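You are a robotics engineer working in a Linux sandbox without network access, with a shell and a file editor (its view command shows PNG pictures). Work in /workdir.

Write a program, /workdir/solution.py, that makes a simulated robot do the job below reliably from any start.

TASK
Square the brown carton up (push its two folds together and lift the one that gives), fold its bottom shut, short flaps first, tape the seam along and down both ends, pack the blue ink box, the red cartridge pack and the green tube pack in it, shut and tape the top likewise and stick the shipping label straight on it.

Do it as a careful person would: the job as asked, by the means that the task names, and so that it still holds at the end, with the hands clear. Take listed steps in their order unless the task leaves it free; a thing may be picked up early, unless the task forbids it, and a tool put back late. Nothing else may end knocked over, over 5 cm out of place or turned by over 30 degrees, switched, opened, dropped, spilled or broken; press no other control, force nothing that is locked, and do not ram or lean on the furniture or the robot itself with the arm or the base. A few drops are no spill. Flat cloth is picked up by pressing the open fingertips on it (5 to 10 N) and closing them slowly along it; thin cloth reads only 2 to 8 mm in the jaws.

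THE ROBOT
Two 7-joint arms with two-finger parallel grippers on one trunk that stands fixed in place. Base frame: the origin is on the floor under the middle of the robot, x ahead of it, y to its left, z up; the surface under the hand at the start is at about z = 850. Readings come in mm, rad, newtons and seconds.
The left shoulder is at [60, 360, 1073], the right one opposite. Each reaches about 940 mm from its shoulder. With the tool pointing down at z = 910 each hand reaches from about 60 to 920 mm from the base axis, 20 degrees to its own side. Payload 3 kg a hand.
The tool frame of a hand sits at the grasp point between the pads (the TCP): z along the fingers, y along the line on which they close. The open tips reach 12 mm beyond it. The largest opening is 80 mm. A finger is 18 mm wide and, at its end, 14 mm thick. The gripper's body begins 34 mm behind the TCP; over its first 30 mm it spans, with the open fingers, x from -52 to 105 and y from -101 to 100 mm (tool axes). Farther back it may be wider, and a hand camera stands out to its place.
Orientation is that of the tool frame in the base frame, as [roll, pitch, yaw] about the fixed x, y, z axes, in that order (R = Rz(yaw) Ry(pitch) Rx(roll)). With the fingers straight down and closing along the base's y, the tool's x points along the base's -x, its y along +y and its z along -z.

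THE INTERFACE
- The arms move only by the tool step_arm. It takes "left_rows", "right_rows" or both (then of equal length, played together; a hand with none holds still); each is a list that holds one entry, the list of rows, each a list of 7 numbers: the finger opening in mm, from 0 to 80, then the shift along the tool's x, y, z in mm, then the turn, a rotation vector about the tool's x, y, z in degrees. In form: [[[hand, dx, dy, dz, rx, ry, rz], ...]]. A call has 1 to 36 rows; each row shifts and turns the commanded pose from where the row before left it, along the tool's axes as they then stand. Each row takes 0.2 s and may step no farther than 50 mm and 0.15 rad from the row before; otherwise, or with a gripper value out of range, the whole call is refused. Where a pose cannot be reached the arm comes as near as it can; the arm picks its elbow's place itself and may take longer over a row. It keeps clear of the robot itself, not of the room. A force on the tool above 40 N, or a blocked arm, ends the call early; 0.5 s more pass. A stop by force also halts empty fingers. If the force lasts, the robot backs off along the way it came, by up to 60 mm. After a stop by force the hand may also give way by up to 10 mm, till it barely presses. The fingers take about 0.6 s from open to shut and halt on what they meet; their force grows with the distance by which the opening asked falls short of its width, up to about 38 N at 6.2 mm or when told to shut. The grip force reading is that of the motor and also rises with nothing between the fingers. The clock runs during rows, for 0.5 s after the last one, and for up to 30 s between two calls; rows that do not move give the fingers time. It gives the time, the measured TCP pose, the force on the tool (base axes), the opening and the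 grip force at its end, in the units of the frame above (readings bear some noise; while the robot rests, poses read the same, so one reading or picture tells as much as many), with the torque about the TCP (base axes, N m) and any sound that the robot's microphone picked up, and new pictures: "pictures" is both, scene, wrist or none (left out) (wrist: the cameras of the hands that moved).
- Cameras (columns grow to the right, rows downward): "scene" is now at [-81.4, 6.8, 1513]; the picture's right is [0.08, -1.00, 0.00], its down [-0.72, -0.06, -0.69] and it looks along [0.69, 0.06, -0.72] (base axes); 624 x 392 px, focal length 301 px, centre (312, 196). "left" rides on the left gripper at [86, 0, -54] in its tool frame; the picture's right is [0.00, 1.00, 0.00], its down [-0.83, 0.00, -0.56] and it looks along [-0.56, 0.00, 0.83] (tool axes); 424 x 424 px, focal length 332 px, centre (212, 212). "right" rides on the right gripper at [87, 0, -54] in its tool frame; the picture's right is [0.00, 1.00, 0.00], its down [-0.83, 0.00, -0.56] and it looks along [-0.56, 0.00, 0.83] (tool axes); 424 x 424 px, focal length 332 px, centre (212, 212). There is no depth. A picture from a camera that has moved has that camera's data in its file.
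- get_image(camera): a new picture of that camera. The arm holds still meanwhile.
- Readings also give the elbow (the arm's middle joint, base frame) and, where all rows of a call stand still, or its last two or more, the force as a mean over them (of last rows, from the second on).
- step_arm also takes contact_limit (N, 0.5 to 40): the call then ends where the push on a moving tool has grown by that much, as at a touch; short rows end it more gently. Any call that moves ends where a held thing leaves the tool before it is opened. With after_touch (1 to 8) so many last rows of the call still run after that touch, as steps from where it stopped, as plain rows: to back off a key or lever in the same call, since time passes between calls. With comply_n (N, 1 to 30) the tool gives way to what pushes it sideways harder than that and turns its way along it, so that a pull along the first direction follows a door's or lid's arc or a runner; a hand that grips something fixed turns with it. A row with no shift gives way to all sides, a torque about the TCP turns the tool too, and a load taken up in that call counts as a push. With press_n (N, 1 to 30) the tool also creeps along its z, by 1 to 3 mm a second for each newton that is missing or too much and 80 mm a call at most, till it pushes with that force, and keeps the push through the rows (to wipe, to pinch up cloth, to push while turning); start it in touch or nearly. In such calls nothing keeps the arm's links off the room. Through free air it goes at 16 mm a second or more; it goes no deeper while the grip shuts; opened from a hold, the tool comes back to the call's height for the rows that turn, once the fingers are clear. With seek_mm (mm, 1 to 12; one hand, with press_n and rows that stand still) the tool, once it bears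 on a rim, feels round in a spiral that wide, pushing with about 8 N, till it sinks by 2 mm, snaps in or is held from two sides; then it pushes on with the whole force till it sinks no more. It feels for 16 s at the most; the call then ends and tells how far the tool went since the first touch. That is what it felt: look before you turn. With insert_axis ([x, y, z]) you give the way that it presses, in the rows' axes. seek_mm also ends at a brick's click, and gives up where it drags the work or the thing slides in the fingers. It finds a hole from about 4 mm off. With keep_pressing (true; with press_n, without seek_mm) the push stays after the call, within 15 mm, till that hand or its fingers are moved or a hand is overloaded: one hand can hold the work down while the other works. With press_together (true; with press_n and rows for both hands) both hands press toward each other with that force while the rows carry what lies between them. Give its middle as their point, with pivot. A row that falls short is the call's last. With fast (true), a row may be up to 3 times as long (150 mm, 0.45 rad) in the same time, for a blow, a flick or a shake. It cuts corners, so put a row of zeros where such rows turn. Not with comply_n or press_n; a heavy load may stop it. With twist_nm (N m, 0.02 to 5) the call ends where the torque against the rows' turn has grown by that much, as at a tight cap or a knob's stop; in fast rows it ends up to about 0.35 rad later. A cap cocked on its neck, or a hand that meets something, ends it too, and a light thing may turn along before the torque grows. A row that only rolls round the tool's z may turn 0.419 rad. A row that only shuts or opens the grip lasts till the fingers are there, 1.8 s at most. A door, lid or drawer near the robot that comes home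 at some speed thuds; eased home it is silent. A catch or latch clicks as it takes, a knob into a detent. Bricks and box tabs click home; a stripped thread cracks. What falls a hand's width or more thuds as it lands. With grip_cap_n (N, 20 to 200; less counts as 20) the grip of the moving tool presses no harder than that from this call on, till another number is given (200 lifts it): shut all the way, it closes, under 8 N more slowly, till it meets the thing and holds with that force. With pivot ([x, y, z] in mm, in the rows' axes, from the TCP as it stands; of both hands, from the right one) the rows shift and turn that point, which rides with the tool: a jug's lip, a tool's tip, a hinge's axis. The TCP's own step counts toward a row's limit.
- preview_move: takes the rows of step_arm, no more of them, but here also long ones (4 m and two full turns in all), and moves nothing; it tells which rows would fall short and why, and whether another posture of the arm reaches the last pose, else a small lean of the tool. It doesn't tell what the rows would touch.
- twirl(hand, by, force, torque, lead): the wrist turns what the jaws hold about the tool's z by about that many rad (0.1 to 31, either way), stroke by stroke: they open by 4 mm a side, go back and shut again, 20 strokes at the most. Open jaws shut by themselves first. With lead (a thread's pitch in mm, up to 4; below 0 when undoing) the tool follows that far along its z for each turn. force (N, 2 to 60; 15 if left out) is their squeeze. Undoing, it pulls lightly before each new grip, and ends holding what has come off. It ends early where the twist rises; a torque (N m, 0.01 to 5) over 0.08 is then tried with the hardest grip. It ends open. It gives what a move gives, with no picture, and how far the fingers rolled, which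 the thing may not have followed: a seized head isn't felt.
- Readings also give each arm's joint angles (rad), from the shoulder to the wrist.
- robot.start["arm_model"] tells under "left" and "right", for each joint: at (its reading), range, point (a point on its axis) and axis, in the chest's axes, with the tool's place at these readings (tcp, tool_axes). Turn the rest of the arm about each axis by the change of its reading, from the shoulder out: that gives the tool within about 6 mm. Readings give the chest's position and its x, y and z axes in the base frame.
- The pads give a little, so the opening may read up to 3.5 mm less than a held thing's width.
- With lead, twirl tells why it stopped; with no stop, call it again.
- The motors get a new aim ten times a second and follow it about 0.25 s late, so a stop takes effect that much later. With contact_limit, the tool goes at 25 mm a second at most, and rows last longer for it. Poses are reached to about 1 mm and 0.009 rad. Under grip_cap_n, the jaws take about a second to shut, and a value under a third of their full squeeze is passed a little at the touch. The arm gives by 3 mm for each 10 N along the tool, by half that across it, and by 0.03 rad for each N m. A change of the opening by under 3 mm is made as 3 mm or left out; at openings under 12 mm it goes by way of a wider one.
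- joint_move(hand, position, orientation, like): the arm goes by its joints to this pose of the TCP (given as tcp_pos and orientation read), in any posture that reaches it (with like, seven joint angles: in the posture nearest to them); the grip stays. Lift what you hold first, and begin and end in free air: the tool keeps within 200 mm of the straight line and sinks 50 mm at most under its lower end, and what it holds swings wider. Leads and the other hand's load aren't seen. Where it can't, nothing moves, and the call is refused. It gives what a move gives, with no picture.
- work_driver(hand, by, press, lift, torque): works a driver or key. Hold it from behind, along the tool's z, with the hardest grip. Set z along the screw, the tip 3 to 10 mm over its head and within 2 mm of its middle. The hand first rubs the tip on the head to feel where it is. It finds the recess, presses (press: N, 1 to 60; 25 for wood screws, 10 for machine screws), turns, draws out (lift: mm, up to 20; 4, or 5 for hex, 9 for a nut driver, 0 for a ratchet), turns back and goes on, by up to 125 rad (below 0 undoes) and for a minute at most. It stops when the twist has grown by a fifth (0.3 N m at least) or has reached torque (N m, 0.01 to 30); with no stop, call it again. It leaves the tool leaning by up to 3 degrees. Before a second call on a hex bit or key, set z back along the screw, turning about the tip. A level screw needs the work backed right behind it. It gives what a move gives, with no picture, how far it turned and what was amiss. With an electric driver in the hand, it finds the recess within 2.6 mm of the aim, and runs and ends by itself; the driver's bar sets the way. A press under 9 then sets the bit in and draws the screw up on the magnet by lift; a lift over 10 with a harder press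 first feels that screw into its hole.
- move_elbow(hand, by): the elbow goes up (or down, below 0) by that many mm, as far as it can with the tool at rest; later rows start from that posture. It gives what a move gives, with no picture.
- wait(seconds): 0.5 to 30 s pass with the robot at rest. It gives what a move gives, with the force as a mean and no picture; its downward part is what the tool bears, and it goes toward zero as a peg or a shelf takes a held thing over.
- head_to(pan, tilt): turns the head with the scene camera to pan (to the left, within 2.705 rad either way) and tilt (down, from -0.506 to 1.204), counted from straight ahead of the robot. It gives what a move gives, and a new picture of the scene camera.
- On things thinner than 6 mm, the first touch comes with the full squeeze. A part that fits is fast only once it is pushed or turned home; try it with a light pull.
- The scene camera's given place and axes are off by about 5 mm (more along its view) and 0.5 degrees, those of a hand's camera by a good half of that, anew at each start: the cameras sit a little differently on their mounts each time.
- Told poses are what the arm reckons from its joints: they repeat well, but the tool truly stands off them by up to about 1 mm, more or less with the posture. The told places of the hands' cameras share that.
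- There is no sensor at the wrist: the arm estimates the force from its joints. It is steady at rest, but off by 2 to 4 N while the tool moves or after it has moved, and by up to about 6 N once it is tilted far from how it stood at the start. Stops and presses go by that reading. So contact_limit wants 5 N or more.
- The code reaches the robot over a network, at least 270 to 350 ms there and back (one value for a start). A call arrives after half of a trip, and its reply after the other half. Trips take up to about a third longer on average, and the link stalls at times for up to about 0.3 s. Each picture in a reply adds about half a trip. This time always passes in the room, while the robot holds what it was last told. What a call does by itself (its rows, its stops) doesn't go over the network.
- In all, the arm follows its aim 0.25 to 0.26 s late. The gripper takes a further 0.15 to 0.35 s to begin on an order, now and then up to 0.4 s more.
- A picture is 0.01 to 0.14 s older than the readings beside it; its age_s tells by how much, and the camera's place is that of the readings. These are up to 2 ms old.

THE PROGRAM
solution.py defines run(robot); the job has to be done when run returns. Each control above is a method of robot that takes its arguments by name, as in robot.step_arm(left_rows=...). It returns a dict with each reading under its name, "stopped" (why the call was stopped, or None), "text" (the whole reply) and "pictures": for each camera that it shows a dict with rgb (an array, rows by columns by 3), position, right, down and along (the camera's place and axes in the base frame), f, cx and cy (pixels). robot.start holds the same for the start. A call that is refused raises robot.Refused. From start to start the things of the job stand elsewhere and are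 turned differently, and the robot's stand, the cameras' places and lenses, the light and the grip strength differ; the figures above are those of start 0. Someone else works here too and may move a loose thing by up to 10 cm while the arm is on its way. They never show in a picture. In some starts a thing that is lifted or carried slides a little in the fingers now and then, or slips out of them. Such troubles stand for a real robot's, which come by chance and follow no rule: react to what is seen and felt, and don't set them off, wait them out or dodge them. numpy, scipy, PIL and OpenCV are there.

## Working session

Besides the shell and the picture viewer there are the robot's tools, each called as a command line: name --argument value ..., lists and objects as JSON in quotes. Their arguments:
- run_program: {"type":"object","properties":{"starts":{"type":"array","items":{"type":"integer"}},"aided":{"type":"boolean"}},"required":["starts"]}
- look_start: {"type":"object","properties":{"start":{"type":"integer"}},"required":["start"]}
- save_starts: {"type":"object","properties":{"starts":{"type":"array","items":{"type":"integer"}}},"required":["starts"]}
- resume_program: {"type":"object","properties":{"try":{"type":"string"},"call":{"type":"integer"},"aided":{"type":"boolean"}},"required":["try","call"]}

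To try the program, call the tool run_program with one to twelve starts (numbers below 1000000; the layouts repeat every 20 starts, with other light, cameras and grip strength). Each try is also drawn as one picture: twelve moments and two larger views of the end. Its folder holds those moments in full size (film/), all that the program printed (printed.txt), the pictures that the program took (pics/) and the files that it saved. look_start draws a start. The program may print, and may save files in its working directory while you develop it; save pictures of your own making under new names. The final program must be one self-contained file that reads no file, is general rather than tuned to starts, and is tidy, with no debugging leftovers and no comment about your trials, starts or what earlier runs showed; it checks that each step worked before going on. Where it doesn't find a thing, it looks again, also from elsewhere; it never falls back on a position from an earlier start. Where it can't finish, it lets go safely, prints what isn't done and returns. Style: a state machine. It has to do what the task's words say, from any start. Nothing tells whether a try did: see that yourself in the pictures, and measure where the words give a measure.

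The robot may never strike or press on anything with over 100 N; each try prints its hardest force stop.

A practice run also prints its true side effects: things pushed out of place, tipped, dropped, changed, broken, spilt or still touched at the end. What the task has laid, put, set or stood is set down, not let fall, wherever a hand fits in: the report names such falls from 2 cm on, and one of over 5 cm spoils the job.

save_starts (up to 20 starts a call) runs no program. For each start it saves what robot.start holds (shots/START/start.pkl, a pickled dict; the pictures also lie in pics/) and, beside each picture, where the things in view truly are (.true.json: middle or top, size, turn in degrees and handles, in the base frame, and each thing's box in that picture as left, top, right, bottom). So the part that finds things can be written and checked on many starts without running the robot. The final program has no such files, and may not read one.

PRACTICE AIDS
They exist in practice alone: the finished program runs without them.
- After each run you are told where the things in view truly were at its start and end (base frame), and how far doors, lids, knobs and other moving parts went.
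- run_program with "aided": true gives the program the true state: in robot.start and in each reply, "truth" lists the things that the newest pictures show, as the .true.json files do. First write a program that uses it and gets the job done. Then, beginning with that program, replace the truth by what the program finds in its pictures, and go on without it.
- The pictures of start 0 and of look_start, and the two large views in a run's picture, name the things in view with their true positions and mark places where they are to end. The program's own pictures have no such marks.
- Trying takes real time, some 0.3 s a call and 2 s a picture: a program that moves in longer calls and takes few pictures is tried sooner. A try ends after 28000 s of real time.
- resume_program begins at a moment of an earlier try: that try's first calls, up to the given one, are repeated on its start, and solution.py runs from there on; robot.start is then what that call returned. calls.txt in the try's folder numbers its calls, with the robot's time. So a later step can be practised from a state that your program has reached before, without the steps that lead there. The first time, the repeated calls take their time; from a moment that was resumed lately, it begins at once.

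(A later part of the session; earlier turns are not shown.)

run_program --starts '[66,67,68,69,70,71,72,73,74,75,76,77]'

```text
start 66: the program ran to its end; ended at 887 s after 360 calls; force stops 0; side effects: none; picture: runs/088_start66/film.png
truly, at the start (base frame, mm): brown carton middle [536.0, -13.0, 852.0], turned -81.0 degrees; blue ink box middle [422.0, 240.0, 872.0], turned -62.0 degrees; brown carton inside top [489.0, -20.0, 928.0], turned -81.0 degrees; red cartridge pack middle [542.0, 350.0, 867.0], turned 86.0 degrees; green tube pack middle [742.0, 349.0, 863.0], turned 116.0 degrees; shipping label middle [609.0, -518.0, 925.0], turned -91.0 degrees; red tape gun middle [578.0, -366.0, 879.0], turned -3.0 degrees; brown carton back wall middle [559.0, -161.0, 861.0], turned to 178.0 degrees (shut 90.0, open 0.0); brown carton back top flap middle [649.0, -147.0, 861.0], turned to 0.0 degrees (shut 90.0, open 0.0); brown carton back bottom flap middle [469.0, -175.0, 861.0], turned to 0.0 degrees (shut 90.0, open 0.0); label feeder middle [635.0, -518.0, 887.0], turned -91.0 degrees; brown carton front top flap middle [626.0, 1.0, 852.0], turned to 0.0 degrees (shut 90.0, open 0.0); brown carton left wall middle [531.0, 22.0, 858.0], turned to 2.0 degrees (shut 90.0, open 0.0); brown carton left top flap middle [617.0, 35.0, 858.0], turned to 0.0 degrees (shut 90.0, open 0.0); brown carton front bottom flap middle [446.0, -27.0, 852.0], turned to 0.0 degrees (shut 90.0, open 0.0); brown carton left bottom flap middle [444.0, 8.0, 858.0], turned to 0.0 degrees (shut 90.0, open 0.0)
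truly, at the end (base frame, mm): brown carton middle [549.0, 117.0, 905.0], turned -8.0 degrees; shipping label middle [535.0, 17.0, 960.0], turned -97.0 degrees; red tape gun middle [571.0, -349.0, 879.0], turned 1.0 degrees; label feeder middle [635.0, -518.0, 887.0], turned -91.0 degrees; brown carton front top flap middle [544.0, 79.0, 958.0], turned to 90.1 degrees (shut 90.0, open 0.0)
truly, parts that move: brown carton back wall turns from 90 (shut) to 0 (open) degrees: 178 at the start, 53.1 to 178 on the way, 91.7 at the end; brown carton back top flap turns from 90 (shut) to 0 (open) degrees: 0 at the start, -69.6 to 90.3 on the way, 90 at the end; brown carton back bottom flap turns from 90 (shut) to 0 (open) degrees: 0 at the start, 0 to 90.3 on the way, 90 at the end; brown carton front top flap turns from 90 (shut) to 0 (open) degrees: 0 at the start, -70.3 to 90.3 on the way, 90.1 at the end; brown carton left wall turns from 90 (shut) to 0 (open) degrees: 2 at the start, 2 to 126.9 on the way, 88.3 at the end; brown carton left top flap turns from 90 (shut) to 0 (open) degrees: 0 at the start, -3.1 to 101.5 on the way, 89.8 at the end; brown carton front bottom flap turns from 90 (shut) to 0 (open) degrees: 0 at the start, 0 to 90.3 on the way, 90 at the end; brown carton left bottom flap turns from 90 (shut) to 0 (open) degrees: 0 at the start, 0 to 90 on the way, 89.7 at the end
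The job is done.

start 67: the program ran to its end; ended at 912 s after 367 calls; force stops 0; side effects: none; picture: runs/088_start67/film.png
truly, at the start (base frame, mm): brown carton middle [559.0, 8.0, 852.0], turned -92.0 degrees; blue ink box middle [440.0, 215.0, 872.0], turned -16.0 degrees; brown carton inside top [512.0, 9.0, 928.0], turned -92.0 degrees; red cartridge pack middle [580.0, 192.0, 867.0], turned -138.0 degrees; green tube pack middle [712.0, 312.0, 863.0], turned 168.0 degrees; shipping label middle [495.0, -496.0, 925.0], turned -101.0 degrees; red tape gun middle [575.0, -350.0, 879.0], turned 0.0 degrees; brown carton right top flap middle [642.0, -179.0, 854.0], turned to -0.0 degrees (shut 90.0, open 0.0); brown carton right wall middle [554.0, -177.0, 854.0], turned to 2.0 degrees (shut 90.0, open 0.0); brown carton back top flap middle [646.0, -144.0, 861.0], turned to 0.0 degrees (shut 90.0, open 0.0); brown carton left wall middle [560.0, 43.0, 858.0], turned to 2.0 degrees (shut 90.0, open 0.0); brown carton back wall middle [555.0, -142.0, 861.0], turned to 178.0 degrees (shut 90.0, open 0.0); brown carton left top flap middle [647.0, 41.0, 858.0], turned to 0.0 degrees (shut 90.0, open 0.0); brown carton left bottom flap middle [473.0, 45.0, 858.0], turned to 0.0 degrees (shut 90.0, open 0.0); label feeder middle [520.0, -501.0, 887.0], turned -101.0 degrees; brown carton back bottom flap middle [464.0, -139.0, 861.0], turned to 0.0 degrees (shut 90.0, open 0.0)
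truly, at the end (base frame, mm): brown carton middle [530.0, 126.0, 905.0], turned -8.0 degrees; shipping label middle [517.0, 26.0, 960.0], turned -98.0 degrees; label feeder middle [520.0, -501.0, 887.0], turned -101.0 degrees; red tape gun middle [575.0, -350.0, 879.0], turned 1.0 degrees; brown carton front top flap middle [524.0, 88.0, 958.0], turned to 90.1 degrees (shut 90.0, open 0.0); brown carton left top flap middle [446.0, 60.0, 954.0], turned to 89.8 degrees (shut 90.0, open 0.0)
truly, parts that move: brown carton right top flap turns from 90 (shut) to 0 (open) degrees: -0 at the start, -0 to 90 on the way, 89.8 at the end; brown carton right wall turns from 90 (shut) to 0 (open) degrees: 2 at the start, 2 to 126.9 on the way, 89.9 at the end; brown carton back top flap turns from 90 (shut) to 0 (open) degrees: 0 at the start, -71.4 to 90.3 on the way, 89.9 at the end; brown carton left wall turns from 90 (shut) to 0 (open) degrees: 2 at the start, 2 to 126.9 on the way, 89.9 at the end; brown carton back wall turns from 90 (shut) to 0 (open) degrees: 178 at the start, 53.1 to 178 on the way, 90.1 at the end; brown carton left top flap turns from 90 (shut) to 0 (open) degrees: 0 at the start, -3.9 to 102.7 on the way, 89.8 at the end; brown carton left bottom flap turns from 90 (shut) to 0 (open) degrees: 0 at the start, 0 to 90 on the way, 89.7 at the end; brown carton back bottom flap turns from 90 (shut) to 0 (open) degrees: 0 at the start, 0 to 90.3 on the way, 90 at the end
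The job is done.

start 68: the program ran to its end; ended at 849 s after 340 calls; force stops 0; side effects: none; picture: runs/088_start68/film.png
truly, at the start (base frame, mm): brown carton middle [540.0, -37.0, 852.0], turned -69.0 degrees; blue ink box middle [592.0, 147.0, 872.0], turned 19.0 degrees; brown carton inside top [496.0, -55.0, 928.0], turned -69.0 degrees; red cartridge pack middle [510.0, 265.0, 867.0], turned -87.0 degrees; green tube pack middle [647.0, 235.0, 863.0], turned 3.0 degrees; shipping label middle [559.0, -632.0, 925.0], turned -75.0 degrees; brown carton back bottom flap middle [510.0, -210.0, 861.0], turned to 0.0 degrees (shut 90.0, open 0.0); brown carton back wall middle [595.0, -177.0, 861.0], turned to 178.0 degrees (shut 90.0, open 0.0); red tape gun middle [682.0, -398.0, 879.0], turned -7.0 degrees; brown carton back top flap middle [680.0, -144.0, 861.0], turned to 0.0 degrees (shut 90.0, open 0.0); brown carton left wall middle [528.0, -5.0, 858.0], turned to 2.0 degrees (shut 90.0, open 0.0); brown carton left top flap middle [609.0, 27.0, 858.0], turned to 0.0 degrees (shut 90.0, open 0.0); brown carton front bottom flap middle [455.0, -71.0, 852.0], turned to 0.0 degrees (shut 90.0, open 0.0); brown carton left bottom flap middle [446.0, -36.0, 858.0], turned to 0.0 degrees (shut 90.0, open 0.0); brown carton front top flap middle [625.0, -4.0, 852.0], turned to 0.0 degrees (shut 90.0, open 0.0); label feeder middle [585.0, -625.0, 887.0], turned -75.0 degrees
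truly, at the end (base frame, mm): brown carton middle [581.0, 86.0, 905.0], turned -8.0 degrees; shipping label middle [562.0, -14.0, 960.0], turned -98.0 degrees; label feeder middle [585.0, -625.0, 887.0], turned -75.0 degrees; red tape gun middle [683.0, -399.0, 879.0], turned -6.0 degrees
truly, parts that move: brown carton back bottom flap turns from 90 (shut) to 0 (open) degrees: 0 at the start, 0 to 90.3 on the way, 90 at the end; brown carton back wall turns from 90 (shut) to 0 (open) degrees: 178 at the start, 53.2 to 178 on the way, 89.6 at the end; brown carton back top flap turns from 90 (shut) to 0 (open) degrees: 0 at the start, -70.7 to 90.3 on the way, 90 at the end; brown carton left wall turns from 90 (shut) to 0 (open) degrees: 2 at the start, 2 to 126.8 on the way, 90.4 at the end; brown carton left top flap turns from 90 (shut) to 0 (open) degrees: 0 at the start, -3.4 to 101.7 on the way, 89.8 at the end; brown carton front bottom flap turns from 90 (shut) to 0 (open) degrees: 0 at the start, 0 to 90.3 on the way, 90 at the end; brown carton left bottom flap turns from 90 (shut) to 0 (open) degrees: 0 at the start, 0 to 90 on the way, 89.7 at the end; brown carton front top flap turns from 90 (shut) to 0 (open) degrees: 0 at the start, -70.6 to 90.3 on the way, 90.1 at the end
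The job is done.

start 69: the program ran to its end; ended at 1033 s after 419 calls; force stops 0; side effects: none; picture: runs/088_start69/film.png
truly, at the start (base frame, mm): brown carton middle [603.0, -33.0, 852.0], turned -54.0 degrees; blue ink box middle [533.0, 181.0, 872.0], turned -8.0 degrees; brown carton inside top [565.0, -61.0, 928.0], turned -54.0 degrees; red cartridge pack middle [793.0, 169.0, 867.0], turned 159.0 degrees; green tube pack middle [787.0, 295.0, 863.0], turned -2.0 degrees; shipping label middle [694.0, -569.0, 925.0], turned -98.0 degrees; brown carton back bottom flap middle [616.0, -209.0, 861.0], turned to 0.0 degrees (shut 90.0, open 0.0); brown carton back wall middle [690.0, -155.0, 861.0], turned to 178.0 degrees (shut 90.0, open 0.0); red tape gun middle [667.0, -397.0, 879.0], turned -10.0 degrees; brown carton front bottom flap middle [529.0, -87.0, 852.0], turned to 0.0 degrees (shut 90.0, open 0.0); brown carton back top flap middle [764.0, -102.0, 861.0], turned to 0.0 degrees (shut 90.0, open 0.0); brown carton left bottom flap middle [511.0, -56.0, 858.0], turned to 0.0 degrees (shut 90.0, open 0.0); brown carton left wall middle [582.0, -5.0, 858.0], turned to 2.0 degrees (shut 90.0, open 0.0); brown carton front top flap middle [677.0, 20.0, 852.0], turned to 0.0 degrees (shut 90.0, open 0.0); brown carton left top flap middle [654.0, 46.0, 858.0], turned to 0.0 degrees (shut 90.0, open 0.0); carton leaflet middle [960.0, -106.0, 983.0], turned -86.0 degrees
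truly, at the end (base frame, mm): brown carton middle [578.0, 87.0, 905.0], turned -7.0 degrees; shipping label middle [562.0, -13.0, 960.0], turned -97.0 degrees; red tape gun middle [667.0, -397.0, 879.0], turned -9.0 degrees
truly, parts that move: brown carton back bottom flap turns from 90 (shut) to 0 (open) degrees: 0 at the start, 0 to 90.3 on the way, 90 at the end; brown carton back wall turns from 90 (shut) to 0 (open) degrees: 178 at the start, 53 to 178 on the way, 91 at the end; brown carton front bottom flap turns from 90 (shut) to 0 (open) degrees: 0 at the start, 0 to 90.3 on the way, 90 at the end; brown carton back top flap turns from 90 (shut) to 0 (open) degrees: 0 at the start, -70.2 to 90.3 on the way, 90 at the end; brown carton left bottom flap turns from 90 (shut) to 0 (open) degrees: 0 at the start, 0 to 90 on the way, 89.7 at the end; brown carton left wall turns from 90 (shut) to 0 (open) degrees: 2 at the start, 2 to 127 on the way, 89 at the end; brown carton front top flap turns from 90 (shut) to 0 (open) degrees: 0 at the start, -69.9 to 90.3 on the way, 90.1 at the end; brown carton left top flap turns from 90 (shut) to 0 (open) degrees: 0 at the start, -3.8 to 102.1 on the way, 89.8 at the end
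Could not yet shut and tape its bottom: the tape gun has turned in the fingers.
Could not yet shut and tape its bottom: the seam is not taped.
Could not yet pack the green tube pack: stopped in row 9 (left hand): the force on the tool changed by as much as was asked; the commanded pose now lies on the row's line, as far along as the tool got.
The job is done.

start 70: the program ran to its end; ended at 845 s after 340 calls; force stops 0; side effects: none; picture: runs/088_start70/film.png
truly, at the start (base frame, mm): brown carton middle [468.0, 1.0, 852.0], turned -80.0 degrees; blue ink box middle [298.0, 230.0, 872.0], turned 102.0 degrees; brown carton inside top [421.0, -7.0, 928.0], turned -80.0 degrees; red cartridge pack middle [496.0, 329.0, 867.0], turned 8.0 degrees; green tube pack middle [588.0, 198.0, 863.0], turned 129.0 degrees; shipping label middle [568.0, -521.0, 925.0], turned -115.0 degrees; brown carton back wall middle [492.0, -147.0, 861.0], turned to 178.0 degrees (shut 90.0, open 0.0); brown carton back top flap middle [583.0, -132.0, 861.0], turned to 0.0 degrees (shut 90.0, open 0.0); brown carton back bottom flap middle [402.0, -162.0, 861.0], turned to 0.0 degrees (shut 90.0, open 0.0); red tape gun middle [456.0, -350.0, 879.0], turned 5.0 degrees; carton leaflet middle [781.0, -20.0, 983.0], turned -91.0 degrees; brown carton front top flap middle [558.0, 16.0, 852.0], turned to 0.0 degrees (shut 90.0, open 0.0); brown carton left top flap middle [548.0, 50.0, 858.0], turned to 0.0 degrees (shut 90.0, open 0.0); brown carton left wall middle [462.0, 35.0, 858.0], turned to 2.0 degrees (shut 90.0, open 0.0); brown carton front bottom flap middle [378.0, -15.0, 852.0], turned to 0.0 degrees (shut 90.0, open 0.0); brown carton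 left bottom flap middle [376.0, 21.0, 858.0], turned to 0.0 degrees (shut 90.0, open 0.0)
truly, at the end (base frame, mm): brown carton middle [458.0, 187.0, 905.0], turned 0.0 degrees; shipping label middle [456.0, 83.0, 960.0], turned -89.0 degrees; red tape gun middle [459.0, -350.0, 879.0], turned 5.0 degrees; brown carton front top flap middle [458.0, 149.0, 958.0], turned to 90.1 degrees (shut 90.0, open 0.0); label feeder middle [592.0, -532.0, 887.0], turned -115.0 degrees; brown carton left top flap middle [386.0, 111.0, 954.0], turned to 89.8 degrees (shut 90.0, open 0.0); brown carton right top flap middle [533.0, 111.0, 954.0], turned to 89.8 degrees (shut 90.0, open 0.0); brown carton back top flap middle [460.0, 72.0, 958.0], turned to 90.0 degrees (shut 90.0, open 0.0); brown carton left wall middle [347.0, 110.0, 905.0], turned to 89.2 degrees (shut 90.0, open 0.0)
truly, parts that move: brown carton back wall turns from 90 (shut) to 0 (open) degrees: 178 at the start, 53 to 178 on the way, 90.8 at the end; brown carton back top flap turns from 90 (shut) to 0 (open) degrees: 0 at the start, -71 to 90.3 on the way, 90 at the end; brown carton back bottom flap turns from 90 (shut) to 0 (open) degrees: 0 at the start, 0 to 90.3 on the way, 90 at the end; brown carton front top flap turns from 90 (shut) to 0 (open) degrees: 0 at the start, -70.9 to 90.3 on the way, 90.1 at the end; brown carton left top flap turns from 90 (shut) to 0 (open) degrees: 0 at the start, -2.3 to 102.4 on the way, 89.8 at the end; brown carton left wall turns from 90 (shut) to 0 (open) degrees: 2 at the start, 2 to 127 on the way, 89.2 at the end; brown carton front bottom flap turns from 90 (shut) to 0 (open) degrees: 0 at the start, 0 to 90.3 on the way, 90 at the end; brown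 carton left bottom flap turns from 90 (shut) to 0 (open) degrees: 0 at the start, 0 to 90.2 on the way, 89.7 at the end
The job is done.

start 71: the program ran to its end; ended at 863 s after 337 calls; force stops 0; side effects: none; picture: runs/088_start71/film.png
truly, at the start (base frame, mm): blue ink box middle [464.0, 211.0, 872.0], turned 147.0 degrees; brown carton inside top [398.0, 4.0, 928.0], turned -79.0 degrees; red cartridge pack middle [649.0, 214.0, 867.0], turned 161.0 degrees; green tube pack middle [749.0, 355.0, 863.0], turned 177.0 degrees; shipping label middle [542.0, -520.0, 925.0], turned -69.0 degrees; red tape gun middle [599.0, -305.0, 879.0], turned 11.0 degrees; brown carton back top flap middle [562.0, -118.0, 861.0], turned to 0.0 degrees (shut 90.0, open 0.0); brown carton back wall middle [472.0, -135.0, 861.0], turned to 178.0 degrees (shut 90.0, open 0.0); brown carton left top flap middle [524.0, 63.0, 858.0], turned to 0.0 degrees (shut 90.0, open 0.0); brown carton back bottom flap middle [382.0, -152.0, 861.0], turned to 0.0 degrees (shut 90.0, open 0.0); label feeder middle [566.0, -511.0, 887.0], turned -69.0 degrees; brown carton left wall middle [438.0, 47.0, 858.0], turned to 2.0 degrees (shut 90.0, open 0.0); carton leaflet middle [908.0, 14.0, 983.0], turned -84.0 degrees; brown carton front bottom flap middle [354.0, -4.0, 852.0], turned to 0.0 degrees (shut 90.0, open 0.0); brown carton left bottom flap middle [352.0, 31.0, 858.0], turned to 0.0 degrees (shut 90.0, open 0.0)
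truly, at the end (base frame, mm): brown carton middle [579.0, 86.0, 905.0], turned -7.0 degrees; shipping label middle [562.0, -16.0, 960.0], turned -96.0 degrees; label feeder middle [566.0, -511.0, 887.0], turned -69.0 degrees; red tape gun middle [608.0, -302.0, 879.0], turned 11.0 degrees
truly, parts that move: brown carton back top flap turns from 90 (shut) to 0 (open) degrees: 0 at the start, -70.8 to 90.3 on the way, 90 at the end; brown carton back wall turns from 90 (shut) to 0 (open) degrees: 178 at the start, 53.4 to 178 on the way, 90.5 at the end; brown carton left top flap turns from 90 (shut) to 0 (open) degrees: 0 at the start, -4.1 to 101.1 on the way, 89.7 at the end; brown carton back bottom flap turns from 90 (shut) to 0 (open) degrees: 0 at the start, 0 to 90.3 on the way, 90 at the end; brown carton left wall turns from 90 (shut) to 0 (open) degrees: 2 at the start, 2 to 126.6 on the way, 89.5 at the end; brown carton front bottom flap turns from 90 (shut) to 0 (open) degrees: 0 at the start, 0 to 90.1 on the way, 90 at the end; brown carton left bottom flap turns from 90 (shut) to 0 (open) degrees: 0 at the start, 0 to 90 on the way, 89.7 at the end; brown carton front top flap turns from 90 (shut) to 0 (open) degrees: 0 at the start, -68.8 to 90.3 on the way, 90 at the end
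The job is done.

start 72: the program ran to its end; ended at 940 s after 370 calls; force stops 0; side effects: none; picture: runs/088_start72/film.png
truly, at the start (base frame, mm): brown carton middle [500.0, -25.0, 852.0], turned -90.0 degrees; blue ink box middle [440.0, 300.0, 872.0], turned -11.0 degrees; brown carton inside top [453.0, -25.0, 928.0], turned -90.0 degrees; red cartridge pack middle [509.0, 170.0, 867.0], turned 177.0 degrees; green tube pack middle [624.0, 317.0, 863.0], turned -31.0 degrees; shipping label middle [525.0, -540.0, 925.0], turned -90.0 degrees; brown carton back top flap middle [591.0, -175.0, 861.0], turned to 0.0 degrees (shut 90.0, open 0.0); brown carton back wall middle [500.0, -175.0, 861.0], turned to 178.0 degrees (shut 90.0, open 0.0); red tape gun middle [519.0, -401.0, 879.0], turned 10.0 degrees; brown carton back bottom flap middle [409.0, -175.0, 861.0], turned to 0.0 degrees (shut 90.0, open 0.0); brown carton left wall middle [500.0, 10.0, 858.0], turned to 2.0 degrees (shut 90.0, open 0.0); brown carton left top flap middle [587.0, 10.0, 858.0], turned to 0.0 degrees (shut 90.0, open 0.0); brown carton left bottom flap middle [413.0, 10.0, 858.0], turned to 0.0 degrees (shut 90.0, open 0.0); brown carton front top flap middle [591.0, -25.0, 852.0], turned to 0.0 degrees (shut 90.0, open 0.0); brown carton front bottom flap middle [409.0, -25.0, 852.0], turned to 0.0 degrees (shut 90.0, open 0.0); label feeder middle [551.0, -540.0, 887.0], turned -90.0 degrees
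truly, at the end (base frame, mm): brown carton middle [560.0, 106.0, 905.0], turned -7.0 degrees; shipping label middle [542.0, 4.0, 960.0], turned -98.0 degrees; red tape gun middle [520.0, -401.0, 879.0], turned 10.0 degrees; label feeder middle [551.0, -540.0, 887.0], turned -90.0 degrees
truly, parts that move: brown carton back top flap turns from 90 (shut) to 0 (open) degrees: 0 at the start, -72.3 to 90.3 on the way, 89.7 at the end; brown carton back wall turns from 90 (shut) to 0 (open) degrees: 178 at the start, 53.2 to 178 on the way, 90.3 at the end; brown carton back bottom flap turns from 90 (shut) to 0 (open) degrees: 0 at the start, 0 to 90.1 on the way, 90 at the end; brown carton left wall turns from 90 (shut) to 0 (open) degrees: 2 at the start, 2 to 126.8 on the way, 89.7 at the end; brown carton left top flap turns from 90 (shut) to 0 (open) degrees: 0 at the start, -2.6 to 102.2 on the way, 89.7 at the end; brown carton left bottom flap turns from 90 (shut) to 0 (open) degrees: 0 at the start, 0 to 89.8 on the way, 89.7 at the end; brown carton front top flap turns from 90 (shut) to 0 (open) degrees: 0 at the start, -68.8 to 90.3 on the way, 90 at the end; brown carton front bottom flap turns from 90 (shut) to 0 (open) degrees: 0 at the start, 0 to 90.1 on the way, 90 at the end
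The job is done.

start 73: the program ran to its end; ended at 883 s after 385 calls; force stops 0; side effects: none; picture: runs/088_start73/film.png
truly, at the start (base frame, mm): brown carton middle [650.0, 25.0, 852.0], turned -90.0 degrees; blue ink box middle [526.0, 370.0, 872.0], turned 14.0 degrees; brown carton inside top [603.0, 25.0, 928.0], turned -90.0 degrees; red cartridge pack middle [803.0, 310.0, 867.0], turned 101.0 degrees; green tube pack middle [790.0, 178.0, 863.0], turned 11.0 degrees; shipping label middle [675.0, -490.0, 925.0], turned -90.0 degrees; brown carton back bottom flap middle [559.0, -125.0, 861.0], turned to 0.0 degrees (shut 90.0, open 0.0); brown carton right bottom flap middle [563.0, -160.0, 854.0], turned to -0.0 degrees (shut 90.0, open 0.0); brown carton back wall middle [650.0, -125.0, 861.0], turned to 178.0 degrees (shut 90.0, open 0.0); red tape gun middle [669.0, -351.0, 879.0], turned 10.0 degrees; brown carton back top flap middle [741.0, -125.0, 861.0], turned to 0.0 degrees (shut 90.0, open 0.0); brown carton front bottom flap middle [559.0, 25.0, 852.0], turned to 0.0 degrees (shut 90.0, open 0.0); brown carton left bottom flap middle [563.0, 60.0, 858.0], turned to 0.0 degrees (shut 90.0, open 0.0); brown carton left wall middle [650.0, 60.0, 858.0], turned to 2.0 degrees (shut 90.0, open 0.0); brown carton front top flap middle [741.0, 25.0, 852.0], turned to 0.0 degrees (shut 90.0, open 0.0); brown carton left top flap middle [737.0, 60.0, 858.0], turned to 0.0 degrees (shut 90.0, open 0.0)
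truly, at the end (base frame, mm): brown carton middle [581.0, 65.0, 905.0], turned -11.0 degrees; blue ink box middle [638.0, -22.0, 879.0], turned -99.0 degrees; red cartridge pack middle [560.0, -8.0, 871.0], turned 80.0 degrees; green tube pack middle [843.0, 136.0, 863.0], turned 7.0 degrees; shipping label middle [675.0, -490.0, 925.0], turned -90.0 degrees; brown carton back top flap middle [550.0, -107.0, 990.0], turned to -33.8 degrees (shut 90.0, open 0.0); label feeder middle [701.0, -490.0, 887.0], turned -90.0 degrees; red tape gun middle [669.0, -350.0, 879.0], turned 11.0 degrees; brown carton front top flap middle [585.0, 86.0, 990.0], turned to -33.4 degrees (shut 90.0, open 0.0)
truly, parts that move: brown carton back bottom flap turns from 90 (shut) to 0 (open) degrees: 0 at the start, 0 to 90.3 on the way, 89.9 at the end; brown carton right bottom flap turns from 90 (shut) to 0 (open) degrees: -0 at the start, -0 to 100 on the way, 89.7 at the end; brown carton back wall turns from 90 (shut) to 0 (open) degrees: 178 at the start, 52.9 to 178 on the way, 90.7 at the end; brown carton back top flap turns from 90 (shut) to 0 (open) degrees: 0 at the start, -70.6 to 1.4 on the way, -33.8 at the end; brown carton front bottom flap turns from 90 (shut) to 0 (open) degrees: 0 at the start, 0 to 90.3 on the way, 90 at the end; brown carton left bottom flap turns from 90 (shut) to 0 (open) degrees: 0 at the start, 0 to 90 on the way, 89.7 at the end; brown carton left wall turns from 90 (shut) to 0 (open) degrees: 2 at the start, 2 to 127.1 on the way, 89.3 at the end; brown carton front top flap turns from 90 (shut) to 0 (open) degrees: 0 at the start, -69.7 to 1.4 on the way, -33.4 at the end
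Could not yet pack the green tube pack: stopped in row 9 (left hand): the force on the tool changed by as much as was asked; the commanded pose now lies on the row's line, as far along as the tool got.
Could not yet pack the green tube pack: not found: green tube pack.
Could not yet pack the green tube pack: not found: green tube pack.
Could not yet pack the green tube pack: not found: green tube pack.
Could not yet pack the green tube pack: not found: green tube pack.
Could not yet pack the green tube pack: not found: green tube pack.
Could not yet pack the green tube pack: not found: green tube pack.
Could not yet pack the green tube pack: not found: green tube pack.
Could not yet pack the green tube pack: not found: green tube pack.
Could not yet pack the green tube pack: not found: green tube pack.
Could not yet pack the green tube pack: not found: green tube pack.
Not done: pack the green tube pack, shut and tape its top, stick the label on.

start 74: the program ran to its end; ended at 854 s after 338 calls; force stops 0; side effects: none; picture: runs/088_start74/film.png
truly, at the start (base frame, mm): brown carton middle [462.0, -25.0, 852.0], turned -96.0 degrees; blue ink box middle [445.0, 307.0, 872.0], turned 39.0 degrees; brown carton inside top [415.0, -21.0, 928.0], turned -96.0 degrees; red cartridge pack middle [620.0, 259.0, 867.0], turned 12.0 degrees; green tube pack middle [447.0, 171.0, 863.0], turned 22.0 degrees; shipping label middle [433.0, -588.0, 925.0], turned -94.0 degrees; red tape gun middle [514.0, -392.0, 879.0], turned 21.0 degrees; brown carton back top flap middle [537.0, -184.0, 861.0], turned to 0.0 degrees (shut 90.0, open 0.0); brown carton left top flap middle [552.0, 1.0, 858.0], turned to 0.0 degrees (shut 90.0, open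 0.0); brown carton left wall middle [465.0, 10.0, 858.0], turned to 2.0 degrees (shut 90.0, open 0.0); brown carton back wall middle [447.0, -175.0, 861.0], turned to 178.0 degrees (shut 90.0, open 0.0); brown carton left bottom flap middle [378.0, 18.0, 858.0], turned to 0.0 degrees (shut 90.0, open 0.0); brown carton front top flap middle [552.0, -35.0, 852.0], turned to 0.0 degrees (shut 90.0, open 0.0); brown carton front bottom flap middle [371.0, -16.0, 852.0], turned to 0.0 degrees (shut 90.0, open 0.0); brown carton back bottom flap middle [356.0, -165.0, 861.0], turned to 0.0 degrees (shut 90.0, open 0.0); carton leaflet middle [840.0, -8.0, 983.0], turned -94.0 degrees
truly, at the end (base frame, mm): brown carton middle [516.0, 147.0, 905.0], turned -3.0 degrees; shipping label middle [505.0, 43.0, 960.0], turned -93.0 degrees; red tape gun middle [516.0, -393.0, 879.0], turned 21.0 degrees; label feeder middle [459.0, -590.0, 887.0], turned -94.0 degrees; brown carton front top flap middle [514.0, 109.0, 958.0], turned to 90.1 degrees (shut 90.0, open 0.0); brown carton left top flap middle [439.0, 75.0, 954.0], turned to 89.8 degrees (shut 90.0, open 0.0)
truly, parts that move: brown carton back top flap turns from 90 (shut) to 0 (open) degrees: 0 at the start, -70.7 to 90.3 on the way, 90.1 at the end; brown carton left top flap turns from 90 (shut) to 0 (open) degrees: 0 at the start, -3.2 to 101.5 on the way, 89.8 at the end; brown carton left wall turns from 90 (shut) to 0 (open) degrees: 2 at the start, 2 to 126.7 on the way, 89.4 at the end; brown carton back wall turns from 90 (shut) to 0 (open) degrees: 178 at the start, 53.3 to 178 on the way, 90.6 at the end; brown carton left bottom flap turns from 90 (shut) to 0 (open) degrees: 0 at the start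, 0 to 90 on the way, 89.7 at the end; brown carton front top flap turns from 90 (shut) to 0 (open) degrees: 0 at the start, -70.1 to 90.3 on the way, 90.1 at the end; brown carton front bottom flap turns from 90 (shut) to 0 (open) degrees: 0 at the start, 0 to 90.3 on the way, 90 at the end; brown carton back bottom flap turns from 90 (shut) to 0 (open) degrees: 0 at the start, 0 to 90.3 on the way, 90 at the end
The job is done.

start 75: the program ran to its end; ended at 855 s after 373 calls; force stops 0; side effects: ord tubes was dropped, not set down; green tube pack was let fall 11 cm into its place; picture: runs/088_start75/film.png
truly, at the start (base frame, mm): blue ink box middle [419.0, 240.0, 872.0], turned -113.0 degrees; brown carton inside top [374.0, -101.0, 928.0], turned -50.0 degrees; red cartridge pack middle [651.0, 135.0, 867.0], turned 63.0 degrees; green tube pack middle [621.0, 267.0, 863.0], turned 6.0 degrees; shipping label middle [494.0, -608.0, 925.0], turned -109.0 degrees; red tape gun middle [536.0, -375.0, 879.0], turned 21.0 degrees; brown carton back bottom flap middle [436.0, -244.0, 861.0], turned to 0.0 degrees (shut 90.0, open 0.0); brown carton back wall middle [506.0, -185.0, 861.0], turned to 178.0 degrees (shut 90.0, open 0.0); brown carton back top flap middle [576.0, -127.0, 861.0], turned to 0.0 degrees (shut 90.0, open 0.0); label feeder middle [518.0, -617.0, 887.0], turned -109.0 degrees; carton leaflet middle [816.0, -165.0, 983.0], turned -91.0 degrees; brown carton front bottom flap middle [340.0, -129.0, 852.0], turned to 0.0 degrees (shut 90.0, open 0.0); brown carton left bottom flap middle [320.0, -99.0, 858.0], turned to 0.0 degrees (shut 90.0, open 0.0); brown carton left wall middle [387.0, -43.0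, 858.0], turned to 2.0 degrees (shut 90.0, open 0.0); brown carton front top flap middle [480.0, -12.0, 852.0], turned to 0.0 degrees (shut 90.0, open 0.0); brown carton left top flap middle [454.0, 13.0, 858.0], turned to 0.0 degrees (shut 90.0, open 0.0)
truly, at the end (base frame, mm): brown carton middle [485.0, -9.0, 905.0], turned -11.0 degrees; blue ink box middle [542.0, -93.0, 879.0], turned -99.0 degrees; red cartridge pack middle [465.0, -82.0, 871.0], turned 79.0 degrees; green tube pack middle [584.0, 202.0, 876.0], turned 15.0 degrees; shipping label middle [494.0, -608.0, 925.0], turned -109.0 degrees; brown carton back top flap middle [452.0, -181.0, 990.0], turned to -34.2 degrees (shut 90.0, open 0.0); red tape gun middle [537.0, -376.0, 879.0], turned 21.0 degrees; label feeder middle [518.0, -617.0, 887.0], turned -109.0 degrees; brown carton back wall middle [456.0, -160.0, 905.0], turned to 89.9 degrees (shut 90.0, open 0.0); brown carton right top flap middle [581.0, -105.0, 992.0], turned to -0.0 degrees (shut 90.0, open 0.0); brown carton left top flap middle [360.0, -63.0, 992.0], turned to -1.4 degrees (shut 90.0, open 0.0)
truly, parts that move: brown carton back bottom flap turns from 90 (shut) to 0 (open) degrees: 0 at the start, 0 to 90.3 on the way, 90 at the end; brown carton back wall turns from 90 (shut) to 0 (open) degrees: 178 at the start, 53.2 to 178 on the way, 89.9 at the end; brown carton back top flap turns from 90 (shut) to 0 (open) degrees: 0 at the start, -71.1 to 1.2 on the way, -34.2 at the end; brown carton front bottom flap turns from 90 (shut) to 0 (open) degrees: 0 at the start, 0 to 90.3 on the way, 90 at the end; brown carton left bottom flap turns from 90 (shut) to 0 (open) degrees: 0 at the start, 0 to 90 on the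 way, 89.7 at the end; brown carton left wall turns from 90 (shut) to 0 (open) degrees: 2 at the start, 2 to 126.8 on the way, 90.1 at the end; brown carton front top flap turns from 90 (shut) to 0 (open) degrees: 0 at the start, -71.1 to 0.8 on the way, -34.1 at the end; brown carton left top flap turns from 90 (shut) to 0 (open) degrees: 0 at the start, -3.7 to 0 on the way, -1.4 at the end
Could not yet pack the green tube pack: stopped in row 7 (left hand): the held thing left the tool; the commanded pose is now the measured one.
Could not yet pack the green tube pack: not found: green tube pack.
Could not yet pack the green tube pack: not found: green tube pack.
Could not yet pack the green tube pack: not found: green tube pack.
Could not yet pack the green tube pack: not found: green tube pack.
Could not yet pack the green tube pack: not found: green tube pack.
Could not yet pack the green tube pack: not found: green tube pack.
Could not yet pack the green tube pack: not found: green tube pack.
Could not yet pack the green tube pack: not found: green tube pack.
Could not yet pack the green tube pack: not found: green tube pack.
Could not yet pack the green tube pack: not found: green tube pack.
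Not done: pack the green tube pack, shut and tape its top, stick the label on.

start 76: the program ran to its end; ended at 920 s after 379 calls; force stops 0; side effects: none; picture: runs/088_start76/film.png
truly, at the start (base frame, mm): blue ink box middle [496.0, 308.0, 872.0], turned -2.0 degrees; brown carton inside top [306.0, 47.0, 928.0], turned -75.0 degrees; red cartridge pack middle [590.0, 172.0, 867.0], turned 165.0 degrees; green tube pack middle [642.0, 327.0, 863.0], turned 53.0 degrees; shipping label middle [420.0, -525.0, 925.0], turned -112.0 degrees; red tape gun middle [465.0, -322.0, 879.0], turned 4.0 degrees; carton leaflet middle [779.0, -44.0, 983.0], turned -95.0 degrees; brown carton back top flap middle [479.0, -60.0, 861.0], turned to 0.0 degrees (shut 90.0, open 0.0); brown carton back wall middle [391.0, -85.0, 861.0], turned to 178.0 degrees (shut 90.0, open 0.0); brown carton left top flap middle [426.0, 117.0, 858.0], turned to 0.0 degrees (shut 90.0, open 0.0); brown carton back bottom flap middle [303.0, -109.0, 861.0], turned to 0.0 degrees (shut 90.0, open 0.0); brown carton front top flap middle [440.0, 84.0, 852.0], turned to 0.0 degrees (shut 90.0, open 0.0)
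truly, at the end (base frame, mm): brown carton middle [459.0, 188.0, 905.0], turned 0.0 degrees; shipping label middle [457.0, 85.0, 960.0], turned -89.0 degrees; label feeder middle [444.0, -535.0, 887.0], turned -112.0 degrees; red tape gun middle [466.0, -322.0, 879.0], turned 4.0 degrees; brown carton front top flap middle [459.0, 150.0, 958.0], turned to 90.1 degrees (shut 90.0, open 0.0); brown carton left top flap middle [386.0, 111.0, 954.0], turned to 89.8 degrees (shut 90.0, open 0.0); brown carton right top flap middle [533.0, 112.0, 954.0], turned to 89.8 degrees (shut 90.0, open 0.0); brown carton back top flap middle [460.0, 73.0, 958.0], turned to 90.0 degrees (shut 90.0, open 0.0); brown carton left wall middle [348.0, 111.0, 905.0], turned to 89.6 degrees (shut 90.0, open 0.0); brown carton front bottom flap middle [459.0, 150.0, 852.0], turned to 90.0 degrees (shut 90.0, open 0.0)
truly, parts that move: brown carton back top flap turns from 90 (shut) to 0 (open) degrees: 0 at the start, -70.9 to 90.3 on the way, 90 at the end; brown carton back wall turns from 90 (shut) to 0 (open) degrees: 178 at the start, 52.7 to 178 on the way, 90.4 at the end; brown carton left top flap turns from 90 (shut) to 0 (open) degrees: 0 at the start, -2.8 to 101.9 on the way, 89.8 at the end; brown carton back bottom flap turns from 90 (shut) to 0 (open) degrees: 0 at the start, 0 to 90.3 on the way, 90 at the end; brown carton front top flap turns from 90 (shut) to 0 (open) degrees: 0 at the start, -70.4 to 90.3 on the way, 90.1 at the end; brown carton left wall turns from 90 (shut) to 0 (open) degrees: 2 at the start, 2 to 127.3 on the way, 89.6 at the end; brown carton left bottom flap turns from 90 (shut) to 0 (open) degrees: 0 at the start, 0 to 90 on the way, 89.7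 at the end; brown carton front bottom flap turns from 90 (shut) to 0 (open) degrees: 0 at the start, 0 to 90.3 on the way, 90 at the end
Could not yet pack the green tube pack: stopped in row 6 (left hand): the held thing left the tool; the commanded pose is now the measured one.
The job is done.

start 77: the program ran to its end; ended at 1027 s after 412 calls; force stops 0; side effects: none; picture: runs/088_start77/film.png
truly, at the start (base frame, mm): brown carton middle [397.0, 9.0, 852.0], turned -100.0 degrees; blue ink box middle [341.0, 212.0, 872.0], turned -86.0 degrees; brown carton inside top [350.0, 17.0, 928.0], turned -100.0 degrees; red cartridge pack middle [438.0, 224.0, 867.0], turned -15.0 degrees; green tube pack middle [584.0, 219.0, 863.0], turned -6.0 degrees; shipping label middle [555.0, -546.0, 925.0], turned -91.0 degrees; brown carton back top flap middle [461.0, -154.0, 861.0], turned to 0.0 degrees (shut 90.0, open 0.0); red tape gun middle [582.0, -391.0, 879.0], turned 4.0 degrees; brown carton back wall middle [371.0, -138.0, 861.0], turned to 178.0 degrees (shut 90.0, open 0.0); brown carton left wall middle [403.0, 44.0, 858.0], turned to 2.0 degrees (shut 90.0, open 0.0); brown carton left top flap middle [489.0, 29.0, 858.0], turned to 0.0 degrees (shut 90.0, open 0.0); brown carton front top flap middle [487.0, -6.0, 852.0], turned to 0.0 degrees (shut 90.0, open 0.0); brown carton left bottom flap middle [316.0, 59.0, 858.0], turned to 0.0 degrees (shut 90.0, open 0.0); carton leaflet middle [818.0, -47.0, 983.0], turned -90.0 degrees; brown carton back bottom flap middle [281.0, -123.0, 861.0], turned to 0.0 degrees (shut 90.0, open 0.0); brown carton front bottom flap middle [307.0, 25.0, 852.0], turned to 0.0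 degrees (shut 90.0, open 0.0)
truly, at the end (base frame, mm): brown carton middle [503.0, 157.0, 905.0], turned -4.0 degrees; shipping label middle [496.0, 50.0, 960.0], turned -93.0 degrees; label feeder middle [582.0, -547.0, 887.0], turned -91.0 degrees; red tape gun middle [583.0, -390.0, 879.0], turned 4.0 degrees; brown carton front top flap middle [501.0, 119.0, 958.0], turned to 90.1 degrees (shut 90.0, open 0.0); brown carton left top flap middle [426.0, 85.0, 954.0], turned to 89.8 degrees (shut 90.0, open 0.0)
truly, parts that move: brown carton back top flap turns from 90 (shut) to 0 (open) degrees: 0 at the start, -71.6 to 90.3 on the way, 90.1 at the end; brown carton back wall turns from 90 (shut) to 0 (open) degrees: 178 at the start, 53.5 to 178 on the way, 91.4 at the end; brown carton left wall turns from 90 (shut) to 0 (open) degrees: 2 at the start, 2 to 126.5 on the way, 88.6 at the end; brown carton left top flap turns from 90 (shut) to 0 (open) degrees: 0 at the start, -3.1 to 102.9 on the way, 89.8 at the end; brown carton front top flap turns from 90 (shut) to 0 (open) degrees: 0 at the start, -71.5 to 90.3 on the way, 90.1 at the end; brown carton left bottom flap turns from 90 (shut) to 0 (open) degrees: 0 at the start, 0 to 90 on the way, 89.7 at the end; brown carton back bottom flap turns from 90 (shut) to 0 (open) degrees: 0 at the start, 0 to 90.3 on the way, 90 at the end; brown carton front bottom flap turns from 90 (shut) to 0 (open) degrees: 0 at the start, 0 to 90.3 on the way, 90 at the end
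Could not yet pack the red cartridge pack: stopped in row 8 (left hand): the force on the tool changed by as much as was asked; the commanded pose now lies on the row's line, as far along as the tool got.
Could not yet pack the red cartridge pack: it lies too near to the carton.
The job is done.
```

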